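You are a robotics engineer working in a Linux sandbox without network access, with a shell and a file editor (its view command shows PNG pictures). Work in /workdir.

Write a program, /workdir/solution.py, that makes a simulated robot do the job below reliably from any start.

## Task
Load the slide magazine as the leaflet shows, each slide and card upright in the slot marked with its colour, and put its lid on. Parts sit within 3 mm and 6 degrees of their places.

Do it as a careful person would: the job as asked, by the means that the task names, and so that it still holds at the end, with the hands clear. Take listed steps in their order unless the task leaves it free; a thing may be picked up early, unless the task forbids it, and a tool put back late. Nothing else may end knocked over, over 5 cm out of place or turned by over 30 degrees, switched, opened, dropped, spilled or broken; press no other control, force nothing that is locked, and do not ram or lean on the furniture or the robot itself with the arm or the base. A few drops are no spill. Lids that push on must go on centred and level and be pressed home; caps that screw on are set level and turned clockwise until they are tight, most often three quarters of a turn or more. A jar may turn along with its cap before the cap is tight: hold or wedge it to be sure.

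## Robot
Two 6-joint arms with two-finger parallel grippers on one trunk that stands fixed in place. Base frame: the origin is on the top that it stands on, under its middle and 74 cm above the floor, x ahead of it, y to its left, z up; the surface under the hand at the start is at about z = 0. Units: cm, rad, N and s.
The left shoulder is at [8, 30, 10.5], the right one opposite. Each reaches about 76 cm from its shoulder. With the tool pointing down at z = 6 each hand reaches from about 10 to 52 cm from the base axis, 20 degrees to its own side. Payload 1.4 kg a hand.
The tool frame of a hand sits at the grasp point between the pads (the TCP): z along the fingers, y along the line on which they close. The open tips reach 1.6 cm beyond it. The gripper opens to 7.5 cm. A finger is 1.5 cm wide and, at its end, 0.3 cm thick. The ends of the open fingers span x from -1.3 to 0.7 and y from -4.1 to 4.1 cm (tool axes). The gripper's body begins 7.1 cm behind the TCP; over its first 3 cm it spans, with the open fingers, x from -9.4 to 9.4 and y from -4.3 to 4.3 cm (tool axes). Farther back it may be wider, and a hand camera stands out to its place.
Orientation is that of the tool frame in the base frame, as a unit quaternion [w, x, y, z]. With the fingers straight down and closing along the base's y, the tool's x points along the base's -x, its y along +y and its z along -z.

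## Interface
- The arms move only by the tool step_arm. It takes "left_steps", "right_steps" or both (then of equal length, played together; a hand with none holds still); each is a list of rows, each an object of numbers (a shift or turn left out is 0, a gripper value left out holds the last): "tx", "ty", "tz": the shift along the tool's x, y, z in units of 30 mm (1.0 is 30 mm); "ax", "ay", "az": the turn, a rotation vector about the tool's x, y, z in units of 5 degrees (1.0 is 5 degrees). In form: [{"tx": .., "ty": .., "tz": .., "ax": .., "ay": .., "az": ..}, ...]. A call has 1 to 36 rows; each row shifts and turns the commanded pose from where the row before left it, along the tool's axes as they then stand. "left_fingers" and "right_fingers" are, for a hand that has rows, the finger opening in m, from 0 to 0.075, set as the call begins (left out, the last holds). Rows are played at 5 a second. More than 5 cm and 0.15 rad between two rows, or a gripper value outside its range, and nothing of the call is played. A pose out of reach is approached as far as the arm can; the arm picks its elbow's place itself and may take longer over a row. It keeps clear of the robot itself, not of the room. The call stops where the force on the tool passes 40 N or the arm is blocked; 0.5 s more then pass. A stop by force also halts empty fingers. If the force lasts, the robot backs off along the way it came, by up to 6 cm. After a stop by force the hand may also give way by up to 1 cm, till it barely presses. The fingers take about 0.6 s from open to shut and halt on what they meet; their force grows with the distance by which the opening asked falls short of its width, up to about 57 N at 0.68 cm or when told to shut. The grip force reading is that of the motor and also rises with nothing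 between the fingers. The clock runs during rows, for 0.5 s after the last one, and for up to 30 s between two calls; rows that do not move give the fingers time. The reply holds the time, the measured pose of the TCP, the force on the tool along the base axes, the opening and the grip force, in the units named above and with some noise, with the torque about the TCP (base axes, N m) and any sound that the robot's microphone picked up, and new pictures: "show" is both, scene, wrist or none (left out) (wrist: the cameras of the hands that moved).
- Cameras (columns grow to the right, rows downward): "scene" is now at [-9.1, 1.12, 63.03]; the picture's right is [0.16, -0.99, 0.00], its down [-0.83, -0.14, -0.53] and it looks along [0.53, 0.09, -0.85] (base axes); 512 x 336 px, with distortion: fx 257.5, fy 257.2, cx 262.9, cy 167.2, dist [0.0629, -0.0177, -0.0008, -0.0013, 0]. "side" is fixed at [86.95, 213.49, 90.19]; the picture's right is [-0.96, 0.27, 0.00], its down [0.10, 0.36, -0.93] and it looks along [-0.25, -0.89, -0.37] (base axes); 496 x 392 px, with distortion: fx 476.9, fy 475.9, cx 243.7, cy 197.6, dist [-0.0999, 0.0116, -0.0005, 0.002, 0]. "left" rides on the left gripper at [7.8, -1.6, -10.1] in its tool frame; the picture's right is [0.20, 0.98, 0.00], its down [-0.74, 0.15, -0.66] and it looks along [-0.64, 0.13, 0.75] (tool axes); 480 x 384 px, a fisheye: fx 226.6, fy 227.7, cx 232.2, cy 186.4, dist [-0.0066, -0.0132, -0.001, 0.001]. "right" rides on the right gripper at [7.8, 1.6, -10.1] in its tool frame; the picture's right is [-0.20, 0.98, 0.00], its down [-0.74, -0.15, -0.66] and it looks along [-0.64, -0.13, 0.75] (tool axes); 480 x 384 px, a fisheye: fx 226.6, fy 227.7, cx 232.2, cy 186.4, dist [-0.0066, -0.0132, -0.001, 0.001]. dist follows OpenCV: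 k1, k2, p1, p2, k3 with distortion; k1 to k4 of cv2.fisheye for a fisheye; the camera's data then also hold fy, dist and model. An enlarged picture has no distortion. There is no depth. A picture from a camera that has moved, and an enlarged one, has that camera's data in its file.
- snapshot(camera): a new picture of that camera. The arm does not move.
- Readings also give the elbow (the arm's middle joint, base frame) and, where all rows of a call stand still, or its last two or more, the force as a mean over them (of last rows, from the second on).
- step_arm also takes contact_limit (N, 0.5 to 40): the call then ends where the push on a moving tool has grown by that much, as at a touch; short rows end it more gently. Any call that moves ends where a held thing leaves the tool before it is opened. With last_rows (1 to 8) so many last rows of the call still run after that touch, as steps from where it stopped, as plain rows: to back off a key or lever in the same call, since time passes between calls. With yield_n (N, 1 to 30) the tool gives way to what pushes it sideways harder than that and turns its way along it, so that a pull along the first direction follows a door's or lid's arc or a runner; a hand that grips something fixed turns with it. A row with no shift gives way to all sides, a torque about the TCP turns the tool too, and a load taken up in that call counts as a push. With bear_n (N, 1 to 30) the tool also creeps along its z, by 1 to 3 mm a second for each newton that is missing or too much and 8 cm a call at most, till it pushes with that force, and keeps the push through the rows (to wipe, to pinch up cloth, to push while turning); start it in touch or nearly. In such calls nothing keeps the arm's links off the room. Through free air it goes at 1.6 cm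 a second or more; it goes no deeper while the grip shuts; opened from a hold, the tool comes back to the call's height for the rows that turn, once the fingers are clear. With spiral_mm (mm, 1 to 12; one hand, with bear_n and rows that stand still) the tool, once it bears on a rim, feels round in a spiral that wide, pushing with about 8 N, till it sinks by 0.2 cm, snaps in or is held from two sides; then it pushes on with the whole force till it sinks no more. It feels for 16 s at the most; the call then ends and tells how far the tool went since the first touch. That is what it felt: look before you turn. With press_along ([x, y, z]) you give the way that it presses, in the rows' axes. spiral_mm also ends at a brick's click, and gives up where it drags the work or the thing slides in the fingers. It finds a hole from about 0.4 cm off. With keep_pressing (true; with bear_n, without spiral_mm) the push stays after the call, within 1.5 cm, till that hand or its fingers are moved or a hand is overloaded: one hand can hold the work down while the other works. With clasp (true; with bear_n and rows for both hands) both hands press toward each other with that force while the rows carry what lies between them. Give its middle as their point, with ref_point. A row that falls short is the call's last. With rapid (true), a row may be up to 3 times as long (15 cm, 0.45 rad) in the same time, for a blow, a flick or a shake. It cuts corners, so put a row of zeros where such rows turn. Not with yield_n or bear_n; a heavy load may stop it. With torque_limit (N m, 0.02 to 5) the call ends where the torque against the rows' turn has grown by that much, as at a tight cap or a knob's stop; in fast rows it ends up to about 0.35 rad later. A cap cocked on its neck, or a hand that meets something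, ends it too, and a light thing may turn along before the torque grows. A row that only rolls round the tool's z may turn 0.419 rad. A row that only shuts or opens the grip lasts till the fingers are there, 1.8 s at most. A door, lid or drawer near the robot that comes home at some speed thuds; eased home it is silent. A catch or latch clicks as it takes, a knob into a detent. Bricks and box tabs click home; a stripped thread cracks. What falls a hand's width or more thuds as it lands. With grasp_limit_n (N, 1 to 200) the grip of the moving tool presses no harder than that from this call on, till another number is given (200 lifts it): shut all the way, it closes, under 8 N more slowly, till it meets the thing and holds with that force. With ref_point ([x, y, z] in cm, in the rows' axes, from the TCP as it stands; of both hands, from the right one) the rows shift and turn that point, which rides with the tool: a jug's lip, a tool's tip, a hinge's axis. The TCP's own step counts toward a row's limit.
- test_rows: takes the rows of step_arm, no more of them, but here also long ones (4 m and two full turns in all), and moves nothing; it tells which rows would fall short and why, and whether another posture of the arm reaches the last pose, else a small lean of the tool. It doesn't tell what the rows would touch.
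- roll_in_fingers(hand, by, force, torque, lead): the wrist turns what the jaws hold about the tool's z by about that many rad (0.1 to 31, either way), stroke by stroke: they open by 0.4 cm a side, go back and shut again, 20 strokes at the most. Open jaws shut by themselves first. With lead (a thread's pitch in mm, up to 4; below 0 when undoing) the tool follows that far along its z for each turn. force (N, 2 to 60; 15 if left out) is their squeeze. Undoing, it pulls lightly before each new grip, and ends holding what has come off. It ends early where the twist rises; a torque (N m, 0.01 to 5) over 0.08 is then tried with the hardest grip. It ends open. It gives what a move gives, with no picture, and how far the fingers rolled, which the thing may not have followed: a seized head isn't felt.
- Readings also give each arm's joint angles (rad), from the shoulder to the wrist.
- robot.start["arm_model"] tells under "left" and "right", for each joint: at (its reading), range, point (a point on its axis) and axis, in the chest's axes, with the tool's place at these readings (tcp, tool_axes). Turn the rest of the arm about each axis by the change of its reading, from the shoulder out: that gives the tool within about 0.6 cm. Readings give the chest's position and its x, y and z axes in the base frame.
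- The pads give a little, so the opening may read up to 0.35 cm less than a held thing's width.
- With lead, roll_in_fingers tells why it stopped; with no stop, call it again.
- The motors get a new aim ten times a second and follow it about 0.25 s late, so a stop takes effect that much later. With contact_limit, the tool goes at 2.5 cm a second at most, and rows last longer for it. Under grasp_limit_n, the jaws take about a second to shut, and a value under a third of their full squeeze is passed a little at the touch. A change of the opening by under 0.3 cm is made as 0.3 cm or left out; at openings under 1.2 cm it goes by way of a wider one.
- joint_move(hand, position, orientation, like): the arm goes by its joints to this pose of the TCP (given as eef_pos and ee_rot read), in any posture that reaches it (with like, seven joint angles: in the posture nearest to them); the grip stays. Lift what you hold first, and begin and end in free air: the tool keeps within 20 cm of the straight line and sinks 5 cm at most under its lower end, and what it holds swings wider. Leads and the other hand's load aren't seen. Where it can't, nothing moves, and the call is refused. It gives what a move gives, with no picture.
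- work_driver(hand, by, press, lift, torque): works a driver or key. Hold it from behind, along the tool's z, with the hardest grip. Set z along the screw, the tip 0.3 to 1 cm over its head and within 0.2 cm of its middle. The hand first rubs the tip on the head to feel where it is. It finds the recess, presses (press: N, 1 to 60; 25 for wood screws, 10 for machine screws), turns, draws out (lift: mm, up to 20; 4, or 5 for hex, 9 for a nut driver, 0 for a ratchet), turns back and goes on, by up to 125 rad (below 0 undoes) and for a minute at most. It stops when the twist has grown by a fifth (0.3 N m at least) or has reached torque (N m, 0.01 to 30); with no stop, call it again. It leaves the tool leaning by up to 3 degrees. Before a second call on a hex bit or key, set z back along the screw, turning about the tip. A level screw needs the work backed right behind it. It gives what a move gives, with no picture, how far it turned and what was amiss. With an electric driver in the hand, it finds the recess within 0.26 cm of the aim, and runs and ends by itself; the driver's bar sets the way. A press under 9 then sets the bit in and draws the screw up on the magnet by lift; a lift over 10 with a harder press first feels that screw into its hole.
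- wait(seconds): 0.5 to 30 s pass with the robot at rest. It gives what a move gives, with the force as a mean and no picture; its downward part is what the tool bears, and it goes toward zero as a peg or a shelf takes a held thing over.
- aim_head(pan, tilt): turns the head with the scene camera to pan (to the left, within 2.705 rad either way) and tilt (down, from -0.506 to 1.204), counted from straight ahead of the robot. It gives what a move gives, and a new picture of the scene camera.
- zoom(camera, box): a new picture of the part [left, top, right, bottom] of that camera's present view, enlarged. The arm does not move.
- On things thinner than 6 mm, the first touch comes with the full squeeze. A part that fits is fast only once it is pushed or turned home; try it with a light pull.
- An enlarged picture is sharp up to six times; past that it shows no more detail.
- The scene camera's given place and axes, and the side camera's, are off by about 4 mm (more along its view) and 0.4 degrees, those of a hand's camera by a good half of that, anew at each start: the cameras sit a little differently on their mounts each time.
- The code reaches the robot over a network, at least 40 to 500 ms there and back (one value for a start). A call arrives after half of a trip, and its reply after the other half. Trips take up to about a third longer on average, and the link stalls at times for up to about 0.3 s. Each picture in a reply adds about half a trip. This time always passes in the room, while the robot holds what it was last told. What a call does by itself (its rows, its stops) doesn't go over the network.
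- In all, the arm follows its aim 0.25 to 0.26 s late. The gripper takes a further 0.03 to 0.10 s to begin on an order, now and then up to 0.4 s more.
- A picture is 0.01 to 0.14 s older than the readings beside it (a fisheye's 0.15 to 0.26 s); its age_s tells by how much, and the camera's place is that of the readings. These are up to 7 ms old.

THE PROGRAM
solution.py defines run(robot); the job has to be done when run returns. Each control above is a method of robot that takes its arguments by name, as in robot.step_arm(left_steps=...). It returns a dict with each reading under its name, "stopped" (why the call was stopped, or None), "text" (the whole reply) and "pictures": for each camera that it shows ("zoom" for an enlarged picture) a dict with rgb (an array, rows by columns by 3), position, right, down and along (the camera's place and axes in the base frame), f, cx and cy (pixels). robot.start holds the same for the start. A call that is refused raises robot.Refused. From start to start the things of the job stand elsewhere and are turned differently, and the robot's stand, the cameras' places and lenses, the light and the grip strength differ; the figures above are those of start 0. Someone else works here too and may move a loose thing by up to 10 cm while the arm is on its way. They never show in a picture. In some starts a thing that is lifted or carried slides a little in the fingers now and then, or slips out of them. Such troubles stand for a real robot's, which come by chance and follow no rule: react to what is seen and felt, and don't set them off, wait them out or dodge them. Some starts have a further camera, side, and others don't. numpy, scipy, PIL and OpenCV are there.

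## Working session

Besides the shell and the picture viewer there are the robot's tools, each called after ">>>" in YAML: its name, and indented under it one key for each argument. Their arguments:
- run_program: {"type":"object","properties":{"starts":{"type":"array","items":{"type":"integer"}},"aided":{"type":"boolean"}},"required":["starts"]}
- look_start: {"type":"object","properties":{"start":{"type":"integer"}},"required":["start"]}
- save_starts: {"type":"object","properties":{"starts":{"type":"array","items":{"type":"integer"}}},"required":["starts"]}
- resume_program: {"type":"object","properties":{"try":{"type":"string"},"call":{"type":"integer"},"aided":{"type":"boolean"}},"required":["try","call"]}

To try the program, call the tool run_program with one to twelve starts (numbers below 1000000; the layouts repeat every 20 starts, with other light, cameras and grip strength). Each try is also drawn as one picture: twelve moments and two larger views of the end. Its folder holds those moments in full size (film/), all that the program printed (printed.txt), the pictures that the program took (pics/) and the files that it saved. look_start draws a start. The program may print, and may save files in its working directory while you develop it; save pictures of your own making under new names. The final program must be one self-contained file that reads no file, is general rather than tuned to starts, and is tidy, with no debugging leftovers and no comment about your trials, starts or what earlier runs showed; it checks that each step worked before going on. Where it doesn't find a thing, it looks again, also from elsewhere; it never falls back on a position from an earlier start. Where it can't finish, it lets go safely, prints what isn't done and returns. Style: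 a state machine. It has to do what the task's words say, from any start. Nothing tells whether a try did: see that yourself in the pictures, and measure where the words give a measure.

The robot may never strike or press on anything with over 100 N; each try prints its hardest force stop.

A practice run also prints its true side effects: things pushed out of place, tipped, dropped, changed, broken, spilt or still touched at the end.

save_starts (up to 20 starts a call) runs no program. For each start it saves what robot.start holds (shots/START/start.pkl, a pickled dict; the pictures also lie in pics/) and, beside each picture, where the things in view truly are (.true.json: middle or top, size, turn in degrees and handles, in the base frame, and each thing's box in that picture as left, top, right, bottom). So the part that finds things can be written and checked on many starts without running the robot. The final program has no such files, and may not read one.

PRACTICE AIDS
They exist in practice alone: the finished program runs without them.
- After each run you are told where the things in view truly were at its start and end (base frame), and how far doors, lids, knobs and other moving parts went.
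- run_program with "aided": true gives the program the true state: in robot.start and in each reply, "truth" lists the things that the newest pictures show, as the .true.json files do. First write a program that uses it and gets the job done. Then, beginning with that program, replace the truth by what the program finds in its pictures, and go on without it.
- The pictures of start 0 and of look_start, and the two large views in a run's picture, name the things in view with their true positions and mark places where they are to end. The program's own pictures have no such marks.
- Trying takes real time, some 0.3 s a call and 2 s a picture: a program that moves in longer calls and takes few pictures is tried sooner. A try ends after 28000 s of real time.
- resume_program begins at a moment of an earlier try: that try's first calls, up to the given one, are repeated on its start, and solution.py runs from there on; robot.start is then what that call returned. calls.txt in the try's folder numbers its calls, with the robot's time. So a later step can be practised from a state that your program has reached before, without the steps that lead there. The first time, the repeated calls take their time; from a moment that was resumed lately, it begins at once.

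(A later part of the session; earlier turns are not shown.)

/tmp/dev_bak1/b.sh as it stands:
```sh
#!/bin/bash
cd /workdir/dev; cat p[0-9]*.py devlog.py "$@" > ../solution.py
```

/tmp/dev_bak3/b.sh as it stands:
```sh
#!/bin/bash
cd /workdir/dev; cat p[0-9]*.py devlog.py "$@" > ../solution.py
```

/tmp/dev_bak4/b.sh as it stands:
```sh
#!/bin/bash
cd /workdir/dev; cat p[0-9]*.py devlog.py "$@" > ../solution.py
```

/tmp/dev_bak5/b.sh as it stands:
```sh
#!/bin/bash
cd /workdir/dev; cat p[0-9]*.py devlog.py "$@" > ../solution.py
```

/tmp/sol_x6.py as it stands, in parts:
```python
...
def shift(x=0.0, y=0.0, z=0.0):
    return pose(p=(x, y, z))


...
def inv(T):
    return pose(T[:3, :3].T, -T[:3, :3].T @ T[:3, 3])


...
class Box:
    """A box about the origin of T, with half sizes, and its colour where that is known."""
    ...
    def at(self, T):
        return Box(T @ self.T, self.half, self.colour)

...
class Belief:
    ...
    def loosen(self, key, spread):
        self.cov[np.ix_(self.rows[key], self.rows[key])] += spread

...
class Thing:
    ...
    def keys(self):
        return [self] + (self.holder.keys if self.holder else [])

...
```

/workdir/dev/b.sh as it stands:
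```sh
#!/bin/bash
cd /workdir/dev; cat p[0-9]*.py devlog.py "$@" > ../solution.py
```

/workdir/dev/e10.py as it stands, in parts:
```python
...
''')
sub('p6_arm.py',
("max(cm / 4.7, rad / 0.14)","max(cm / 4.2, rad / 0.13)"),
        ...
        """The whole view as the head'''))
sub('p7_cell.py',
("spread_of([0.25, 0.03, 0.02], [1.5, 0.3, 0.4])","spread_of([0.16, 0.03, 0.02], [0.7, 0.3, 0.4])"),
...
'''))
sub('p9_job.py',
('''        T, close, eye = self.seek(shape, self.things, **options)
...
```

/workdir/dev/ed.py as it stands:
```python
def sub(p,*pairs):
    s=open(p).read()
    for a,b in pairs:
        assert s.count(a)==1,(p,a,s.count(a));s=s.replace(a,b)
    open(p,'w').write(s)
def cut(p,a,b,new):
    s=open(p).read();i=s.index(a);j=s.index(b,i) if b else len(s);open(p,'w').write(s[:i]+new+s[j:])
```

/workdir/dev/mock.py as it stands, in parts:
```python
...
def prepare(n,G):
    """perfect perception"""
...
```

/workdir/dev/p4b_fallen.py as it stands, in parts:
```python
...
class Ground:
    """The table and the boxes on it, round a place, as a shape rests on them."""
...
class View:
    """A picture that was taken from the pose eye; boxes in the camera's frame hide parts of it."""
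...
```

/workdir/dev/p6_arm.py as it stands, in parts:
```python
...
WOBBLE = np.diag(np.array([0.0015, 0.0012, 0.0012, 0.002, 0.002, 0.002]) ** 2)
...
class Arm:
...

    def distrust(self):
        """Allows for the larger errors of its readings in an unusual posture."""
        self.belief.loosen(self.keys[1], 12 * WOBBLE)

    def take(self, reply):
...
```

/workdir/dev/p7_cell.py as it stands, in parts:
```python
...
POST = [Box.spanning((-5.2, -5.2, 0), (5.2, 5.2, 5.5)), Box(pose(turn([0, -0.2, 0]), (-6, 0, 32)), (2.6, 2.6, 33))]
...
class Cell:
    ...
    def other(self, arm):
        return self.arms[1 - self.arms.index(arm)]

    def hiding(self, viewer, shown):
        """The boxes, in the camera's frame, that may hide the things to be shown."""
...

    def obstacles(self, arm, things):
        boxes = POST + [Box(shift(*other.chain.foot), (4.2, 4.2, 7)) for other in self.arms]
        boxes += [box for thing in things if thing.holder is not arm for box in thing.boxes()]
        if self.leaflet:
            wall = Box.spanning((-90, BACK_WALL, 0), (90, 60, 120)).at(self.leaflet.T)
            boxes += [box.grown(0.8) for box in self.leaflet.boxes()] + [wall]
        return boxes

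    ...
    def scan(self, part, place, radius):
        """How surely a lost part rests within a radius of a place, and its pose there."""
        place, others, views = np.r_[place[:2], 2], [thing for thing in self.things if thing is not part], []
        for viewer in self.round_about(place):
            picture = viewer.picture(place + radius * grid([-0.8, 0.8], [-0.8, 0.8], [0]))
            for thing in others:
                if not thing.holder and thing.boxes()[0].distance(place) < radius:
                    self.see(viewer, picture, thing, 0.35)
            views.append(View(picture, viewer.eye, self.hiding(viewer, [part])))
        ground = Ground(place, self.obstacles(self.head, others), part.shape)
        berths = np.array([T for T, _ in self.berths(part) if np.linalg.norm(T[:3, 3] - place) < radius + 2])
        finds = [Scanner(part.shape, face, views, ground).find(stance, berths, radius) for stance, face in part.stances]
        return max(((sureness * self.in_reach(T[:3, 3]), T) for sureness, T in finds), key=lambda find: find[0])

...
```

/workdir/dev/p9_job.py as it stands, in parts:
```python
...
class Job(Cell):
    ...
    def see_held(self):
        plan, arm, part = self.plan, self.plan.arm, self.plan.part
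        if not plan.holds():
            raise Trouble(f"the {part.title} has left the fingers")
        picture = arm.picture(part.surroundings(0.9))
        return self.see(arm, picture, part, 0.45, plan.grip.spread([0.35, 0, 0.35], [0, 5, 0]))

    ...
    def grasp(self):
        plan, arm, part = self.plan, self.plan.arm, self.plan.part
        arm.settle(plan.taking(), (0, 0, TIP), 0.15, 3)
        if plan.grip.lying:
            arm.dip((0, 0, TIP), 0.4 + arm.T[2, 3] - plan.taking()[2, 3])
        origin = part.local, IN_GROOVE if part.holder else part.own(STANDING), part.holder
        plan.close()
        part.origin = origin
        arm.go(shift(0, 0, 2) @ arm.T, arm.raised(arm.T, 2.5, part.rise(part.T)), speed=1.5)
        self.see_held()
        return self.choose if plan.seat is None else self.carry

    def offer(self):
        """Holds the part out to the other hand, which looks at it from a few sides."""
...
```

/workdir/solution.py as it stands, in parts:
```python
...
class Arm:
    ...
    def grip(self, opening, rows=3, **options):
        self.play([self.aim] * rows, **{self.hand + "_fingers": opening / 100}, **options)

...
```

```bash
cd /workdir/dev; cat p4_kit.py; cat x9.py; cat /tmp/x9_4.py | tail -20; cat devlog.py
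```

```text
# ---------------------------------------------------------------- the kit

ORDER = ("brown", "grey", "pink", "green", "purple", "orange", "card",
         "black", "teal", "red", "white", "blue", "yellow", "card")
PALETTE = {name: np.array(rgb) / 255 for name, rgb in {
    "brown": (112, 62, 42), "grey": (140, 140, 140), "pink": (232, 125, 165), "green": (50, 135, 50),
    "purple": (110, 55, 145), "orange": (245, 120, 35), "card": (228, 195, 125), "black": (52, 52, 50),
    "teal": (40, 170, 155), "red": (205, 45, 42), "white": (235, 232, 222), "blue": (50, 75, 175),
    "yellow": (240, 205, 35)}.items()}
PLATE, WALL, LABEL = np.array([0.76, 0.74, 0.69]), np.array([0.62, 0.59, 0.5]), np.array([0.82, 0.2, 0.19])
WOOD, TOP, TINT = np.array([0.42, 0.22, 0.13]), np.array([0.85, 0.78, 0.42]), np.array([0.62, 0.65, 0.52])
PAPER, BLACK = np.array([0.88, 0.85, 0.75]), np.array([0.13, 0.13, 0.13])
SHADES = np.linspace(-1, 0.4, 15)[:, None]

DECK, FLOOR, LEDGE, RIM = 1.62, 1.6, 2.6, 3.81
SLIDE = np.array([2.5, 0.15, 2.5])
GROOVES = ((-3.3, 0.8), (3.3, 2.0))
SEATS = [shift(x, y, z + SLIDE[2]) for (y, z), xs in zip(GROOVES, ((-12, -4, 4, 12), (-8, 0, 8))) for x in xs]
LID_SEAT = shift(0, 0.8, LEDGE)


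def slot(k):
    """Where the middle of a slide is, in the magazine's frame, when it stands in slot k."""
    return shift(0, 5.99 - 0.8 * k, FLOOR + SLIDE[2])


def magazine_shape():
    """x runs along the slots, y from the label to the far end."""
    s = Shape([Box.spanning((-5.4, -8.25, 0), (5.4, 8.25, DECK)), Box.spanning((-3.38, -5.62, 0), (3.38, 7.18, LEDGE)),
               Box.spanning((-2.95, -5.19, 0), (2.95, 6.77, 3.42)),
               *[Box.spanning((x - 0.03, -5.0, 0), (x + 0.03, 6.6, RIM)) for x in (-2.75, 2.75)],
               *[Box.spanning((-2.75, y - 0.03, 0), (2.75, y + 0.03, RIM)) for y in (-5.0, 6.6)]])
    s.sticker(-2.99, 2.99, -7.91, -6.0, DECK, LABEL - PLATE)
    s.paint(grid(np.linspace(-2.7, 2.7, 7), [-7.7, -6.25], [DECK]), LABEL)
    s.paint(grid([-4.8, -3.8, 3.8, 4.8], [-7.5, -6.5, -5.5, 7.0, 7.7], [DECK]), PLATE)
    s.paint(grid([-2.4, 0, 2.4], np.linspace(-4, 6, 5), [3.6]), WALL)
    for side in (-1, 1):
        for k, name in enumerate(ORDER):
            y = slot(k)[1, 3]
            s.sticker(*sorted((side * 3.57, side * 5.08)), y - 0.35, y + 0.35, DECK, PALETTE[name] - PLATE)
            s.paint(grid(side * np.array([3.95, 4.4, 4.85]), [y], [DECK]), PALETTE[name])
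            if k:
                crest = (side * 2.03, y + 0.4, 3.75)
                s.line(crest, (side * 2.6, *crest[1:]), 0.4)
                for flank in (y + 0.18, y + 0.62):
                    s.line((crest[0], flank, 3.42), (side * 2.6, flank, 3.42), 0.3)
                    s.line((crest[0], flank, 3.42), crest, 0.3)
        for x, z in ((3.38, LEDGE), (2.94, 3.65), (2.75, RIM)):
            s.line((side * x, -5, z), (side * x, 6.6, z), 0.5)
    for y in (-5.62, 7.18):
        s.line((-3.2, y, LEDGE), (3.2, y, LEDGE), 0.3)
    return s


def rack_shape():
    """x runs along the two grooves; the one at +y is a step higher."""
    s = Shape([Box.spanning((-15, -4.5, 0), (15, 4.5, 0.8), WOOD), Box.spanning((-15, 2.13, 0.8), (15, 4.5, 2.0), WOOD),
               *[Box.spanning((-15, y + side * 0.21, z), (15, y + side * 0.96, z + 1.2), WOOD)
                 for y, z in GROOVES for side in (-1, 1)]], TOP)
    for box in s.boxes:
        s.outline(box, 0.7, 1.5, axes=[0])
        s.outline(box, 1.0, 0.8, axes=[1, 2])
    along = np.linspace(-14, 14, 15)
    for y, z in ((-3.9, 2.0), (-1.2, 0.8), (1.0, 0.8), (2.7, 3.2), (3.9, 3.2)):
        s.paint(grid(along, [y], [z]), WOOD)
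    s.paint(grid(along, [-5.6, 5.6], [0]), TOP)
    s.paint(grid([-16.5, 16.5], [-3, 0, 3], [0]), TOP)
    return s


def slide_shape(name):
    """x runs along the top edge and y through the faces."""
    colour = PALETTE.get(name, WOOD + 0.1)
    tab = [Box.spanning((-1.25, -0.15, 2.5), (1.25, 0.15, 3.4), colour)] * (name == "card")
    s = PlainShape([Box(np.eye(4), SLIDE, colour)] + tab)
    for box in s.boxes:
        trimmed = box.grown(-0.012)
        s.outline(trimmed, 0.5, 0.6, axes=[0, 2])
        s.outline(trimmed, 2.0, axes=[1])
    window = Box(shift(0, 0, 1.05), (2.05, 0, 0.7)) if tab else Box(np.eye(4), (1.765, 0, 1.21))
    along = np.linspace(-2.35, 2.35, 20)
    s.paint(grid(along, [0], [2.5]), colour, UP)
    for side in (-1, 1):
        s.paint(grid([2.5 * side], [0], along), colour, (side, 0, 0))
        for frame in (grid(along[::2], [0.15 * side], [-2, 2.1]), grid([-2.22, 2.22], [0.15 * side], along[3:-3:2])):
            s.paint(frame, colour, (0, side, 0))
        s.outline(window.at(shift(0, 0.15 * side)), 0.15, axes=[0])
        s.outline(window.at(shift(0, 0.15 * side)), 0.3, axes=[2])
    return s


def loaded(rack, slides):
    """The shape of a rack with slides in it; each is a name and a pose."""
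    s = Shape(rack.boxes, TOP)
    s.edges, s.spots = rack.edges, rack.spots
    for name, T in slides:
        s.add(slide_shape(name), T)
        if name in PALETTE:
            frame = np.vstack([grid([-2.1, 2.1], [-0.15, 0.15], [0, 1, 2]), grid([-1, 0, 1], [-0.15, 0.15], [2]),
                               grid([-2.5, 2.5], [0], [0, 1, 2]), grid([-2, -1.5, 1.5, 2], [0], [2.5])])
            s.paint(apply(T, frame), 0.85 * PALETTE[name])
    return s


def lid_shape():
    """A hood with a bar on top."""
    s = Shape([Box.spanning((-3.3, -6.35, 0), (3.3, 6.35, 5.6)), Box.spanning((-0.6, -2.48, 5.6), (0.6, 2.48, 7.18))])
    for box in s.boxes:
        s.outline(box)
    s.paint(grid([-2.6, 2.6], np.linspace(-5.5, 5.5, 6), [5.6]), TINT)
    s.paint(grid([-1, 1], [-5.5, -4.5, 4.5, 5.5], [5.6]), TINT)
    s.paint(grid([0], np.linspace(-1.9, 1.9, 8), [7.18]), BLACK)
    return s


def leaflet_shape():
    """The board leans back along y from its foot on the x axis; a plate and a prop stand behind it."""
    board, wide, high = pose(turn([1.05, 0, 0]), (0, 0, 0.2)), 19.5, 30.4
    s = Shape([Box(board @ shift(0, high / 2, -1.55), (wide, high / 2, 1.5)),
               Box.spanning((-wide, 4, 0), (wide, 19, 6)), Box.spanning((-wide, 10, 0), (wide, 19, 16))])
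    s.outline(Box(board @ shift(0, high / 2), (wide, high / 2, 0)), 0.5, 2.0, axes=[0, 1])
    drawings = np.vstack([grid([-0.74, -0.23, 0.26, 0.75], [0.44, 0.73], [0]), grid([-0.12, 0.6], [0.15], [0])])
    blanks = np.vstack([grid([-0.45, 0.05, 0.53], [0.52, 0.8], [0]), grid([-0.45, 0.3, 0.85], [0.08, 0.2], [0]),
                        grid([0.3, 0.6, 0.9], [0.95], [0])])
    for places, colour in ((drawings, PAPER * 0.6), (blanks, PAPER)):
        for aside in (-0.7, 0.7):
            s.paint(apply(board, places * [wide, high, 0] + [aside, 0, 0]), colour)
    s.paint(grid(np.linspace(-wide, wide, 9), [-2.0], [0]), TOP)
    s.paint(grid([-wide - 2.5, wide + 2.5], [0, 2, 4], [0]), TOP)
    return s


def fingers_shape(opening):
    """The fingers' outline as the hand's camera sees it when they are wide open, in the tool frame."""
    s, darker = Shape(), np.full(3, -0.2)
    for side in (-1, 1):
        heel, toe, nail, waist, root, back = [(x, side * (opening / 2 + y), z) for x, y, z in (
            (-0.57, 0, 1.44), (0.73, 0, 1.44), (0.73, 0.26, 1.44),
            (0.75, 0.72, -1.26), (0.95, 1.43, -3.5), (-4.49, 0, -4))]
        s.line(toe, heel, 1, 0.4, (0, 0, -1), darker)
        s.line(heel, back, 1, 0.5, (1, 0, 0), darker)
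        s.line(toe, nail, 2, 0.4, (0, 0, -1), darker)
        s.line(nail, waist, 1, 0.4, (0, -side, 0), darker)
        s.line(waist, root, 1, 0.5, (0, -side, 0), darker)
    return s


def colour_misfits(picture, T, hiding):
    """How unlike the colour of each slot a slide's top edge and its face are, as far as they are in view."""
    aside = inv(T)[1, 3] / np.linalg.norm(T[:3, 3])
    edge, y = grid([-2.2, -1.9, -1.6, 1.6, 1.9, 2.2], [0], [2.5]), 0.15 * np.sign(aside)
    face = np.vstack([grid(np.linspace(-2.2, 2.2, 9), [y], [2.1]), grid([-2.2, 2.2], [y], [-0.5, 0.3, 1.1])])
    misfits = []
    for points, usual, tint in [(edge, 0, 0)] + [(face, -0.3, np.array([-0.15, 0, 0.45]))] * int(abs(aside) > 0.15):
        X = apply(T, points)
        got = picture.sample(picture.pixels(X), 0.5)[seen(X, hiding) & picture.inside(picture.pixels(X))]
        gains = np.exp(SHADES + np.minimum(SHADES, 0) * tint) * picture.cast()
        want = np.minimum(gains[:, None] * [PALETTE[name] for name in ORDER], 1)
        misfit = np.linalg.norm(hue_space(got[:, None, None] - want), axis=-1) + 0.3 * np.abs(SHADES - usual)
        if len(got) > 2:
            misfits.append(np.median(misfit.min(1), axis=0))
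    return misfits


def sort_by_colour(misfits):
    """Which of the slides goes in each slot, and by how much the next best choice falls behind."""
    costs = np.array([np.mean(rows, axis=0) if rows else np.zeros(len(ORDER)) for rows in misfits]).T
    slots, order = linear_sum_assignment(costs)
    totals = []
    for name, i in zip(ORDER, order):
        barred = costs.copy()
        barred[np.array(ORDER) == name, i] = 9
        totals.append(barred[linear_sum_assignment(barred)].sum())
    return order, min(totals) - costs[slots, order].sum()
# practice: go on from a part that has just been dropped
def _after_drop(j):
    r=_D['robot'].start;part=next(p for p in j.parts if p.status!='done')
    for a in j.arms: a.take(r);a.aim=a.read;a.in_step=False;a.held=None
    if isinstance(part.holder,Arm): part.put(*part.origin)
    part.lost=np.r_[_LOST,2.];j.troubles=0;_dropped.update({k:99 for k in range(15)});_D['n']=_N
    j.head.aim(0,1.0);_HOOKS.update(choose=_cho2)
    return j.recover
_HOOKS.update(choose=_after_drop)
def _sc2(self,part,place,radius):
    r=_sc(self,part,place,radius);_log('SCAN',np.round(place[:2]),round(radius),f'sure {r[0]:.2f}',_vec(r[1]));return r
Cell.scan=_sc2
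_HOOKS.update(carry=_car,choose=_cho)
def _cho2(j):
    for k,p in enumerate(j.parts):
        if k not in _WHICH and k not in _KEEP: p.status='done'
    if j.plan and j.plan.part is not j.lid and j.plan.part not in j.things: j.plan=None
    return _cho(j)
_HOOKS.update(choose=_cho2)
_RESUME='/workdir/runs/036_start4/cp/130.pkl';_N=141;_LOST=[43.2,-34.3]
# practice: go on from a part that has just been dropped
def _after_drop(j):
    r=_D['robot'].start;part=next(p for p in j.parts if p.status!='done')
    for a in j.arms: a.take(r);a.aim=a.read;a.in_step=False;a.held=None
    if isinstance(part.holder,Arm): part.put(*part.origin)
    part.lost=np.r_[_LOST,2.];j.troubles=0;_dropped.update({k:99 for k in range(15)});_D['n']=_N
    j.head.aim(0,1.0);_HOOKS.update(choose=_cho2)
    return j.recover
_HOOKS.update(choose=_after_drop)


# ---- dev logging
import time, pickle as _pickle, os as _os, traceback as _tb, io as _io
np.set_printoptions(suppress=True,linewidth=170)
_D=dict(n=0,clock=0,truth=None,fits=[],k=0)
def _log(*a):
    with open('log.txt','a') as f: print(f"[{_D['n']} {_D['clock']:.0f}s]",*a,file=f)
def _vec(T): return np.round(np.r_[T[:3,3],np.degrees(turn_of(T[:3,:3]))],2)
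def _mr(v): return np.round(np.array(v)*1000).astype(int)
class _Rec:
    def __init__(s,robot): s._r=robot;s.start=robot.start;s.Refused=robot.Refused
    def __getattr__(s,name):
        f=getattr(s._r,name)
        def call(**kw):
            try: r=f(**kw)
            except s.Refused as e: _log('REFUSED',name,e);raise
            _D['n']+=1;_D['clock']=r.get('clock',_D['clock'])
            if r.get('truth'): _D['truth']=r['truth']
            if r.get('stopped'): _log('STOPPED',name,r['stopped'])
            t=[l for l in (r.get('text') or '').split('\n') if 'sound' in l or 'heard' in l]
            if t: _log('SOUND',t)
            _D['last']=r
            return r
        return call
class _P(_pickle.Pickler):
    def persistent_id(s,o):
        if isinstance(o,_Rec): return 'robot'
        if isinstance(o,type) and globals().get(o.__name__) is o and o.__module__==Job.__module__: return o.__name__
class _U(_pickle.Unpickler):
    def persistent_load(s,k): return _D['robot'] if k=='robot' else globals()[k]
def _dump(o,f):
    def red(x): return (_new,(type(x),),x.__dict__)
    with open(f,'wb') as h: _P(h).dump(o)
_print=print
def print(*a,**k):
    if 'file' not in k: _log('PRINT',*a)
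    _print(*a,**k)
_see=Cell.see;_find=Fitter.find
def _s(self,viewer,picture,thing,*a,**kw):
    _D['ctx']=(self,viewer,thing)
    try: return _see(self,viewer,picture,thing,*a,**kw)
    finally: _D['ctx']=None
Cell.see=_s
def _f(F,S,*a,**kw):
    t=time.process_time();m=_find(F,S,*a,**kw)
    if not _D.get('ctx'): return m
    self,viewer,thing=_D['ctx'];_D['k']+=1;w='W' if getattr(F,'used',0) else ' ';F.used=1;d=untwist(inv(F.T)@m.T)
    _log(f"  #{_D['k']} {w} {thing.name:8s} s={m.score:.2f} c={m.colour:.2f} n={F.pieces(m.T)[0][:,12].sum():.0f} d={_vec(inv(F.T)@m.T)} sd={np.round(np.sqrt(np.diag(S))[:3],2)} x2={d@np.linalg.solve(S,d):.0f}")
    _os.makedirs('fits',exist_ok=True);kids=self.outline(thing)[1][1:]
    np.savez(f"fits/{_D['k']:04d}",n=_D['n'],name=thing.name,T=F.T,S=S,fit=m.T,score=m.score,eye=viewer.eye,held=thing.holder is viewer,
        kids=[o.name for o in kids],kidT=[o.local for o in kids],hide=np.array([np.r_[b.T.ravel(),b.half] for b in F.hiding]))
    return m
Fitter.find=_f
_nudge=Arm.nudge
def _n(self,T,point,*a,**kw):
    e=lambda:np.round(np.r_[apply(self.T,point)-apply(T,point),np.degrees(turn_of(self.T[:3,:3]@T[:3,:3].T))],2)
    b,q,l=e(),self.read,self.aim-self.read;r=_nudge(self,T,point,*a,**kw)
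    _log('    nudge',b,'->',e(),_mr(self.read-q),'lag',_mr(l),_mr(self.aim-self.read),self.reply.get(self.hand+'_ft_force'));return r
Arm.nudge=_n
_pic=Arm.picture
def _p(self,*a):
    T=self.T;r=_pic(self,*a);d=self.T[:3,3]-T[:3,3]
    if np.abs(d).max()>.12: _log('    creep',np.round(d,2))
    return r
Arm.picture=_p
_dip=Arm.dip
def _d(self,point,down):
    j=_D['job'];p=j.plan;e=lambda:np.round(np.r_[p.offset(),_vec(inv(p.placing()@p.part.local)@p.part.T)[3:]],2) if p.seat is not None else np.round(self.T[:3,3],2)
    b,q,l=e(),self.read,self.aim-self.read;r=_dip(self,point,down)
    _log(f'    dip {down:.2f}',b,'->',e(),_mr(self.read-q),'lag',_mr(l),_mr(self.aim-self.read),_mr(self.lag[:,1]),self.reply.get(self.hand+'_ft_force'));return r
Arm.dip=_d
def _state(name):
    f=getattr(Job,name)
    def g(self,*a,**kw):
        p=self.plan;info=''
        if p:
            info=f'{p.arm.hand} {p.part.name} op={p.arm.opening}'
            if name=='approach': info+=f' grip={_vec(p.grip.T)} cost={p.cost:.2f} q={np.round(p.arm.solve(p.taking())[0],2)}'
            if name=='offer': info+=f' taker={_vec(p.then.grip.T)} w={p.then.grip.width} up={p.then.grip.upright} at={_vec(p.seat)} cost={p.cost:.2f} q={np.round(p.arm.solve(p.placing())[0],2)} {np.round(p.then.arm.solve(p.seat@p.then.grip.T)[0],2)}'
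            elif p.seat is not None and (p.part.holder is p.arm or p.part.holder is p.base): info+=f' off={_vec(inv((p.base.T if p.base else np.eye(4))@p.seat)@p.part.T)}'
        if name=='choose' and p and p.part.status=='done': info+=' DONE'
        _log(name.upper(),info)
        if name=='choose' and _D.get('save',True):
            for o in [self.head.wide,self.overview]+[a.wide for a in self.arms]: o.blurs={}
            for a_ in self.arms: a_.reply={k:v for k,v in a_.reply.items() if k!='pictures'}
            _os.makedirs('cp',exist_ok=True);_dump(self,f"cp/{_D['n']}.pkl")
        if name in _HOOKS: 
            r=_HOOKS[name](self)
            if r is not None: return r or None
        return f(self,*a,**kw)
    setattr(Job,name,g)
_HOOKS={};_RESUME=None
for _s in STATES if 'STATES' in globals() else 'survey identify choose tune approach grasp carry align insert release recover retrieve inspect search press finish tap tilt set_down offer take_over'.split():
    if hasattr(Job,_s): _state(_s)
def run(robot):
    r=_D['robot']=_Rec(robot);t=time.process_time()
    try:
        if _RESUME:
            job=_U(open(_RESUME,'rb')).load();_D['n']=int(_RESUME.split('/')[-1][:-4]);Job.start=lambda self:self.choose
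        else: job=Job(r)
        _D['job']=job;job.run()
    except Exception: _log(_tb.format_exc());print(_tb.format_exc()[-600:])
    _log('TRUTH',_D['truth'])
    _log('END cpu',time.process_time()-t)
_sbc=sort_by_colour
def sort_by_colour(m):
    r=_sbc(m);_log('    colours',r[0].tolist(),round(r[1],2),[len(x) for x in m]);return r
_route=Cell.route
def _r(self,arm,goal,opening):
    t=time.process_time();p=_route(self,arm,goal,opening);t=time.process_time()-t
    _log(f'    route {t:.1f}s len {np.linalg.norm(np.diff(p,axis=0),axis=1).sum():.2f}/{np.linalg.norm(p[0]-p[-1]):.2f} floor {self.clearance(arm,p,floor=CRUISE,opening=opening)[[0,-1]].round(1)} {self.clearance(arm,p,floor=CRUISE,opening=opening).min():.1f} things {self.clearance(arm,p,self.things,opening=opening).min():.1f}')
    return p
Cell.route=_r
```

View /workdir/start0/pics/000_scene.png

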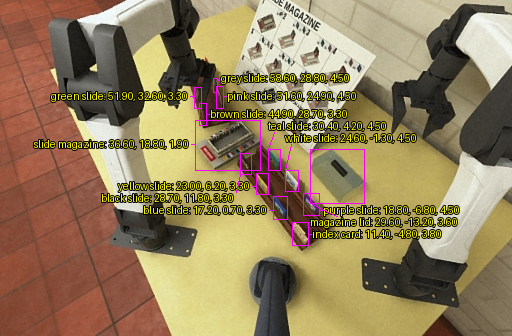

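```bash
cd /workdir/dev; cat > /tmp/e1.py <<'EOF'
from ed import sub
sub('p7_cell.py',
('''    def obstacles(self, arm, things):
        boxes = POST + [Box(shift(*other.chain.foot), (4.2, 4.2, 7)) for other in self.arms]
        boxes += [box for thing in things if thing.holder is not arm for box in thing.boxes()]
''','''    def solids(self, things):
        """The boxes of the robot's trunk and of these things."""
        feet = [Box(shift(*arm.chain.foot), (4.2, 4.2, 7)) for arm in self.arms]
        return POST + feet + [box for thing in things for box in thing.boxes()]

    def obstacles(self, arm, things):
        boxes = self.solids([thing for thing in things if thing.holder is not arm])
'''),
('''            views.append(View(picture, viewer.eye, self.hiding(viewer, [part])))
        ground = Ground(place, self.obstacles(self.head, others), part.shape)
''','''            board = [box.at(inv(viewer.eye)) for box in self.leaflet.boxes()]
            views.append(View(picture, viewer.eye, self.hiding(viewer, [part]) + board))
        ground = Ground(place, self.solids(others), part.shape)
'''))
sub('p6_arm.py',
('''    def distrust(self):
        """Allows for the larger errors of its readings in an unusual posture."""
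        self.belief.loosen(self.keys[1], 12 * WOBBLE)
''','''    def distrust(self, times=12):
        """Allows for the larger errors of its readings in an unusual posture."""
        self.belief.loosen(self.keys[1], times * WOBBLE)
'''))
sub('p9_job.py',
('''        self.see_held()
        sights = 0
''','''        self.see_held()
        plan.arm.distrust(200)
        sights = 0
'''))
EOF
PYTHONPATH=. python3 /tmp/e1.py; cat ev.py eva.sh evs.sh dd.py; cat fuzz.py
```

```text
"""ev.py k n [filter]: scan the collected drops"""
from dd import *
def scan(z,nv=5):
    name=z['name'];lid=name=='lid';shape=lid_shape() if lid else slide_shape(name)
    views=[View(v['pic'],v['eye'],v['hide']) for v in z['views'][:nv]];G=Ground(z['place'],z['ground'],shape);K=Lid if lid else Slide
    P=np.array([T@B for n,T in z['holders'] for B in K.berths.get(n,()) if np.linalg.norm((T@B)[:3,3]-z['place'])<14])
    r=[Scanner(shape,face,views,G).find(st,P,11) for st,face in (Lid.stances if lid else [(LYING,slide_face(name)),(np.eye(4),slide_face(name))])]
    return [round(x[0],2) for x in r],max(r,key=lambda x:x[0])
def centre(z,T): return apply(T,[0,0,{'lid':3.6,'card':.45}.get(z['name'],0)])
if __name__=='__main__':
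    k,n=int(sys.argv[1]),int(sys.argv[2]);res={}
    for f in FILES[k::n]:
        z=loadd(f)
        if len(sys.argv)>3 and not any(a in z['f']+z['name'] for a in sys.argv[3:]): continue
        t0=time.time();S,(u,T)=scan(z);t=z['t'];e=centre(z,T)-t['centre'];tilt=np.degrees(np.arccos(T[2,2]))
        far=np.linalg.norm(np.array(t['centre'])[:2]-z['place'][:2]);ok=np.linalg.norm(e)<2.7
        dy=wrap(np.degrees(np.arctan2(T[1,0],T[0,0]))-t['yaw'],180)
        print(f"{z['f']} {z['name']:6s} far {far:2.0f} {'ok ' if ok else 'BAD'} {u:.2f} e={np.linalg.norm(e[:2]):.1f} {e[2]:.1f} tilt {tilt:.0f}/{t['tilt']} dyaw {dy:.0f} {time.time()-t0:.0f}s {S}",flush=True)
        pickle.dump((u,T),open(f"/tmp/ev_{z['f']}.pkl",'wb'))
#!/bin/bash
cd /workdir/dev; export OMP_NUM_THREADS=1; python3 ev.py 0 2 "$@" > /tmp/e0.txt 2>&1 & python3 ev.py 1 2 "$@" > /tmp/e1.txt 2>&1; wait; sort /tmp/e0.txt /tmp/e1.txt > /tmp/e.txt
awk '{ split($10,a,"/"); d=a[1]-a[2]; if ($5=="BAD" || $6<0.2 || d>12 || d<-12 || ($2!="lid" && ($12>15 || $12<-15))) print }' /tmp/e.txt; grep -c " ok " /tmp/e.txt
"""the collected drops"""
from lib import *
def bx(l): return [Box(T,h) for T,h in l]
def loadd(f):
    z=pickle.load(open(f,'rb'));z['f']=f.split('/')[-3][9:]+':'+os.path.basename(f)[:4]
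    for v in z['views']:
        p=Picture.__new__(Picture);p.__dict__.update(v['pic']);v['pic']=p;v['hide']=bx(v['hide'])
    z['ground']=bx(z['ground'])
    mg=[t for t in z['truth'] if t['name']=='slide magazine'];ts=[t for t in z['truth'] if t['name']!='slide magazine']
    ts.sort(key=lambda t:np.linalg.norm(np.array(t['centre'])[:2]-z['place'][:2]));z['t']=ts[0] if ts else None
    return z
FILES=sorted(glob.glob('/workdir/runs/035*/drops/*.pkl'))
if __name__=='__main__':
    ims=[]
    for f in FILES:
        z=loadd(f);t=z['t']
        if len(sys.argv)==1: print(z['f'],z['name'],len(z['views']),t and (round(np.linalg.norm(np.array(t['centre'])[:2]-z['place'][:2])),t['centre'][2],t['tilt']),end=' | ')
        elif z['f'] in sys.argv:
            for v in z['views']:
                im=v['pic'].rgb[...,::-1].copy();uv=v['pic'].pixels(apply(inv(v['eye']),t['centre']));cv2.circle(im,tuple(int(x) for x in uv),50,(255,0,255),1)
                ims.append(cv2.putText(cv2.resize(im,(480,360)),z['f']+' '+z['name'],(3,16),0,.5,(255,0,255),2))
    if ims: mont(ims,5,'/workdir/v/a.png',.66)
import sys,os,collections,traceback,io,contextlib
from lib import *
import reach,mock
from mock0 import Mock
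src=''.join(open(f).read() for f in sorted(glob.glob('/workdir/dev/p[0-9]*.py')))
def one(n,seed,p):
    G={'__name__':'sol'};exec(compile(src,'solution.py','exec'),G);mock.prepare(n,G);R=np.random.default_rng(seed);seenstates=collections.Counter()
    def see(self,viewer,picture,thing,least,doubt=None):
        if R.random()<2*p and doubt is not None and thing.name!='magazine' and thing.holder is self.magazine:
            self.belief.mean[self.belief.rows[thing]]+=[[0,0,.6,0,0,0],[0,-.8*np.sign(thing.base[1,1]),0,0,0,0]][R.integers(2)]
        elif thing.holder is self.magazine and thing.status=='placed': self.belief.mean[self.belief.rows[thing]]=0
        return R.random()>p
    G['Cell'].see=see
    def seek(self,name,shape,avoid,**k):
        if R.random()<.2: raise G['Trouble']('not in sight')
        return next(t for t in self.things if not t.holder and t not in avoid).T
    G['Cell'].seek=seek
    lower=G['Plan'].lower
    def low(s,goal):
        if s.base and R.random()<(.8 if s.tries else 6*p): return
        lower(s,goal)
    G['Plan'].lower=low
    class M(Mock):
        def step_arm(s,**k):
            if R.random()<p/8: raise s.Refused('no')
            for h in s.C:
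                if h+'_fingers' in k: s.o[h]=k[h+'_fingers']*100 or (job.plan.grip.width-.07)*(R.random()>p)
                if h+'_steps' in k and s.o[h]<.3 and R.random()<p/6: s.o[h]=0
            r=super().step_arm(**k)
            if R.random()<p/5: r['stopped']='force'
            return r
        def zoom(s,**k):
            if R.random()<p/5: raise s.Refused('no')
            return super().zoom(**k)
    for name in 'choose tune approach grasp carry align insert press release inspect tap set_down tilt recover search finish report'.split():
        def w(f,name):
            def g(s): seenstates[name]+=1;return f(s)
            return g
        setattr(G['Job'],name,w(getattr(G['Job'],name),name))
    job=G['Job'](M(n));o=io.StringIO()
    try:
        with contextlib.redirect_stdout(o): job.run()
    except Exception: return 'CRASH '+traceback.format_exc()[-400:]
    L=o.getvalue().strip().split('\n');rep=collections.Counter(L[:-1]).most_common(1)
    return f"{job.troubles} troubles, held={[bool(a.held) for a in job.arms]} tap={seenstates['tap']} {[l[9:] for i,l in enumerate(L[:-1]) if l!=L[i-1]][-2:] if L[-1][0]=='N' else ''} | {L[-1][:30]}"
if __name__=='__main__':
    for seed in range(int(sys.argv[1]),int(sys.argv[2])):
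        n=[17,13,2,10,14,0,9,17,4,16][seed%10];p=[.01,.03,.06][seed%3]
        print(seed,n,p,one(n,seed,p),flush=True)
```

```bash
cd /workdir/dev; cat mock.py mock0.py fall.sh mall.sh; cat lint.py
```

```text
import sys,os
from lib import *
import reach
from mock0 import Mock
def prepare(n,G):
    """perfect perception"""
    racks,sl,mag,lid=reach.layout(n)
    def see(self,viewer,picture,thing,least,doubt=None): return True
    G['Cell'].see=see
    G['Arm'].find_fingers=lambda s:None
    def survey(c):
        S=np.eye(6)*1e-6;B=c.belief;g=lambda k:G[k]
        for a in c.arms: c.park(a)
        P=c.overview=c.head.wide;sh=g('leaflet_shape')()
        ms=[Fitter(P,sh,inv(P.T)@T).find(spread_of([1.5,1.5,.4],[.4,.4,6]),1,1000) for T in sweep(P,P.T,sh,lambda x:np.ones(len(x)),3,0)]
        c.leaflet=g('Thing')(B,'leaflet',sh,levelled(P.T@max(ms,key=lambda m:m.score+m.colour).T),S)
        c.magazine=g('Thing')(B,'magazine',g('magazine_shape')(),mag,S);c.lid=g('Lid')(B,'lid',g('lid_shape')(),lid,S)
        R={k:g('Thing')(B,'rack',g('rack_shape')(),T,S) for k,T in racks.items()}
        s=[g('Slide')(B,k,inv(racks[reach.SEAT[m][0]])@sl[m],S,R[reach.SEAT[m][0]]) for k,m in enumerate(reach.RORDER)]
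        c.things=[c.magazine,c.lid,*R.values(),*s];c.parts=s+[c.lid];return c.choose
    G['Job'].survey=survey
    G['Arm'].push=lambda *a:None
    if os.environ.get('FALL'):
        R=np.random.default_rng(n)
        def seek_lost(j,p):
            boxes=[b for t in j.things if t is not p for b in t.boxes()];j.park(*j.arms)
            for _ in range(50):
                pl=np.r_[p.lost[:2]+R.normal(size=2)*(3+.2*_),2];g=G['Ground'](pl,boxes,p.shape)
                k=int(R.random()<(.7 if p.name=='lid' else .2));st,face=p.stances[k];w=face.turns[R.integers(len(face.turns))]
                if k and p.name!='lid' and R.random()<.6:
                    B=[T for T,h in j.berths(p) if h.name=='rack' and np.linalg.norm(T[:2,3]-p.lost[:2])<2]
                    if B: return B[R.integers(len(B))]
                d=R.normal(size=(2000,3))*[.3,.3,0]*(0 if k else 1);d[0]=0
                P=g.rest(pose(turn(d)@about(2,R.uniform(0,7)))@st@w);T=P[P[:,2,3].argmin()]
                if T[2,3]<(3.5 if p.name=='lid' or not k else 2.7) and not (p.name=='lid' and not k and T[2,3]>.3) and (j.leaflet.boxes()[0].distance(T[:3,3])>5): return T
        G['Cell'].seek_lost=seek_lost
if __name__=='__main__':
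    n=int(sys.argv[1]);G={'__name__':'sol'};exec(compile(open('../solution.py').read(),'solution.py','exec'),G);prepare(n,G)
    D=os.environ.get('MOCKDIR','/tmp/mock');os.makedirs(D,exist_ok=True);os.chdir(D);open('log.txt','w')
    class M(Mock):
        def step_arm(s,**k):
            for h in s.C:
                if h+'_fingers' in k: s.o[h]=k[h+'_fingers']*100 or ((G['_D']['job'].helping or G['_D']['job'].plan).grip.width-.07)*('grasp_limit_n' in k)
            return super().step_arm(**k)
    G['run'](M(n))
import sys
from lib import *
class Mock:
    class Refused(Exception): pass
    def __init__(s,n):
        s.start=start(n);s.C={h:Chain(s.start,h) for h in('left','right')};s.q={h:np.array(s.start[h+'_joint angles'])[JOINTS] for h in s.C};s.o={h:7.5 for h in s.C};s.t=truth(n)
    def rep(s):
        r=dict(stopped=None,truth=s.t)
        for h in s.C: r.update({h+'_joint angles':np.insert(s.q[h],2,0),h+'_eef_pos':s.C[h].forward(s.q[h])[:3,3],h+'_opening':s.o[h],h+'_gripper_force':0,h+'_ft_force':[0,0,0],h+'_wrist_torque':[0,0,0]})
        return r
    def joint_move(s,**k): return s.rep()
    wait=joint_move
    def step_arm(s,**k):
        for h,C in s.C.items():
            T=C.forward(s.q[h])
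            for r in k.get(h+'_steps',[]):
                v=np.array(list(r.values()))*ROW_UNITS;assert np.linalg.norm(v[:3])<5 and np.linalg.norm(v[3:])<.15;T=T@twist(v)
            s.q[h],room=C.inverse(T);assert room>-0.05
        return s.rep()
    def aim_head(s,**k): return s.snapshot('scene')
    def snapshot(s,camera): return dict(s.rep(),pictures={camera:s.start['pictures'][camera]})
    def zoom(s,camera,box):
        p=dict(s.start['pictures'][camera])
        if camera in s.C:
            T=s.C[camera].forward(s.q[camera])@s.C[camera].camera;p.update(position=T[:3,3],right=T[:3,0],down=T[:3,1],along=T[:3,2])
        return dict(pictures=dict(zoom=p),truth=s.t)
if __name__=='__main__':
    exec(open('../solution.py').read());Belief.learn=lambda *a:None;run(Mock(int(sys.argv[1])))
#!/bin/bash
# FALL mock over layouts
cd /workdir/dev; export OMP_NUM_THREADS=1
one(){ FALL=1 MOCKDIR=/tmp/mock$1 python3 mock.py $1 > /tmp/mock$1.out 2>&1; L=/tmp/mock$1/log.txt; echo "$1: ok $(grep -c 'RESULT.* OK' $L) failed $(grep 'RESULT.*FAILED' $L | awk '{print $4}' | tr '\n' ' ') offers $(grep -c OFFER $L) tb $(grep -c Traceback $L) $(tail -1 $L)"; }
export -f one
printf '%s\n' "$@" | xargs -P2 -I{} bash -c 'one {}'
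#!/bin/bash
# mock over layouts; one line each
cd /workdir/dev
one(){ MOCKDIR=/tmp/mock$1 python3 mock.py $1 > /tmp/mock$1.out 2>&1; echo "$1: $(grep -c SET_DOWN /tmp/mock$1/log.txt) stops; $(grep APPROACH /tmp/mock$1/log.txt | python3 -c "
import sys,re
o=[]
for l in sys.stdin:
    w=l.split();g=[float(x) for x in re.search(r'grip=\[(.*?)\]',l)[1].split()];c=float(re.search(r'cost=(\S+)',l)[1])
    e=w[4]!='lid' and abs(g[3])>60 and abs(g[4])>60
    o.append(w[3][0]+('E' if e else '')+(f'({w[4][:3]} {c:.1f})' if c>2.5 else ''))
print(' '.join(o))") $(tail -3 /tmp/mock$1.out | tr '\n' ' ' | cut -c1-200)"; }
export -f one
printf '%s\n' "$@" | xargs -P2 -I{} bash -c 'one {}'
import ast,glob,collections,re
src=''.join(open(f).read() for f in sorted(glob.glob('/workdir/dev/p[0-9]*.py')));t=ast.parse(src);c=collections.Counter()
for n in t.body:
    if isinstance(n,(ast.FunctionDef,ast.ClassDef)): c[n.name]+=1
    elif isinstance(n,ast.Assign):
        for x in ast.walk(n.targets[0]):
            if isinstance(x,ast.Name): c[x.id]+=1
    if isinstance(n,ast.ClassDef):
        for m in n.body:
            if isinstance(m,ast.FunctionDef) and not m.name.startswith('__') and len(re.findall(r'\b'+m.name+r'\b',src))<2: print('unused method',n.name,m.name)
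print('dups',[k for k,v in c.items() if v>1],'unused',[k for k in c if len(re.findall(r'\b'+k+r'\b',src))<2])
print('long',[(i+1,len(l)) for i,l in enumerate(src.split('\n')) if len(l)>120],'lines',src.count('\n'))
```

```bash
cd /workdir/dev; export OMP_NUM_THREADS=1; cat > /tmp/e2.py <<'EOF'
from ed import sub
sub('fuzz.py',
("G={'__name__':'sol'};exec(compile(src,'solution.py','exec'),G);mock.prepare(n,G);","os.environ['FALL']='1';G={'__name__':'sol'};exec(compile(src,'solution.py','exec'),G);mock.prepare(n,G);"),
("or (job.plan.grip.width-.07)*(R.random()>p)","or ((job.helping or job.plan).grip.width-.07)*(R.random()>p)*('grasp_limit_n' in k)"),
("recover search finish report'","recover search retrieve offer take_over finish report'"),
("tap={seenstates['tap']} ","tap={seenstates['tap']} retr={seenstates['retrieve']} offer={seenstates['offer']} "))
EOF
PYTHONPATH=. python3 /tmp/e2.py; python3 lint.py; ./b.sh; timeout 560 ./mall.sh $(seq 0 18)
```

```text
dups [] unused []
long [] lines 2237
1: 0 stops; l l l l l l l l l l l l l l l The magazine is loaded and its lid is on. 
0: 0 stops; l l l l l l l l l l l l l l l The magazine is loaded and its lid is on. 
2: 0 stops; l(bro 2.8) l l l l l l l(bla 4.0) l l l l l l l The magazine is loaded and its lid is on. 
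3: 0 stops; l l l l l l l l l l l l l l l The magazine is loaded and its lid is on. 
4: 0 stops; r r r r r r r r r r r r r r r The magazine is loaded and its lid is on. 
5: 0 stops; r r r r r r r r r r r r r r r The magazine is loaded and its lid is on. 
6: 0 stops; l l l l l l(ora 3.2) l l l l l l l l l The magazine is loaded and its lid is on. 
7: 0 stops; r r r r r r r r r r r r r r r The magazine is loaded and its lid is on. 
8: 0 stops; l l l l l l l l l l l l l l l The magazine is loaded and its lid is on. 
9: 0 stops; r r r r rE(pur 4.6) r r r r r r r r r r The magazine is loaded and its lid is on. 
10: 0 stops; l lE(gre 4.2) l(pin 3.0) l l l l l l lE(red 4.6) l l l l l The magazine is loaded and its lid is on. 
11: 0 stops; l l l l l l l l l l l l l l l The magazine is loaded and its lid is on. 
12: 0 stops; l l l l l l l l l l l l l l l The magazine is loaded and its lid is on. 
13: 0 stops; r r r r r l l l r l r r r r r The magazine is loaded and its lid is on. 
14: 0 stops; l l l l l l l l l l l l l l r(lid 4.9) The magazine is loaded and its lid is on. 
15: 0 stops; l l l l l l l l l l l l l l l The magazine is loaded and its lid is on. 
16: 0 stops; l l(gre 4.0) l(pin 3.3) l l l l l l lE(red 4.3) l l l l l The magazine is loaded and its lid is on. 
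18: 0 stops; l l l l l l l l l l l l l l l The magazine is loaded and its lid is on. 
17: 5 stops; r r r r r r r rE(bla 4.2) r(tea 3.1) r r r rE(yel 5.6) r r(lid 5.1) l(lid 2.5) The magazine is loaded and its lid is on. 
```

```bash
cd /workdir/dev; export OMP_NUM_THREADS=1; ./b.sh; cp -r /workdir/dev /tmp/dev_bak7; (nohup nice -n 19 python3 fuzz.py 0 20 > /tmp/fuzz.txt 2>&1 &)
```

```text
(no output)
```

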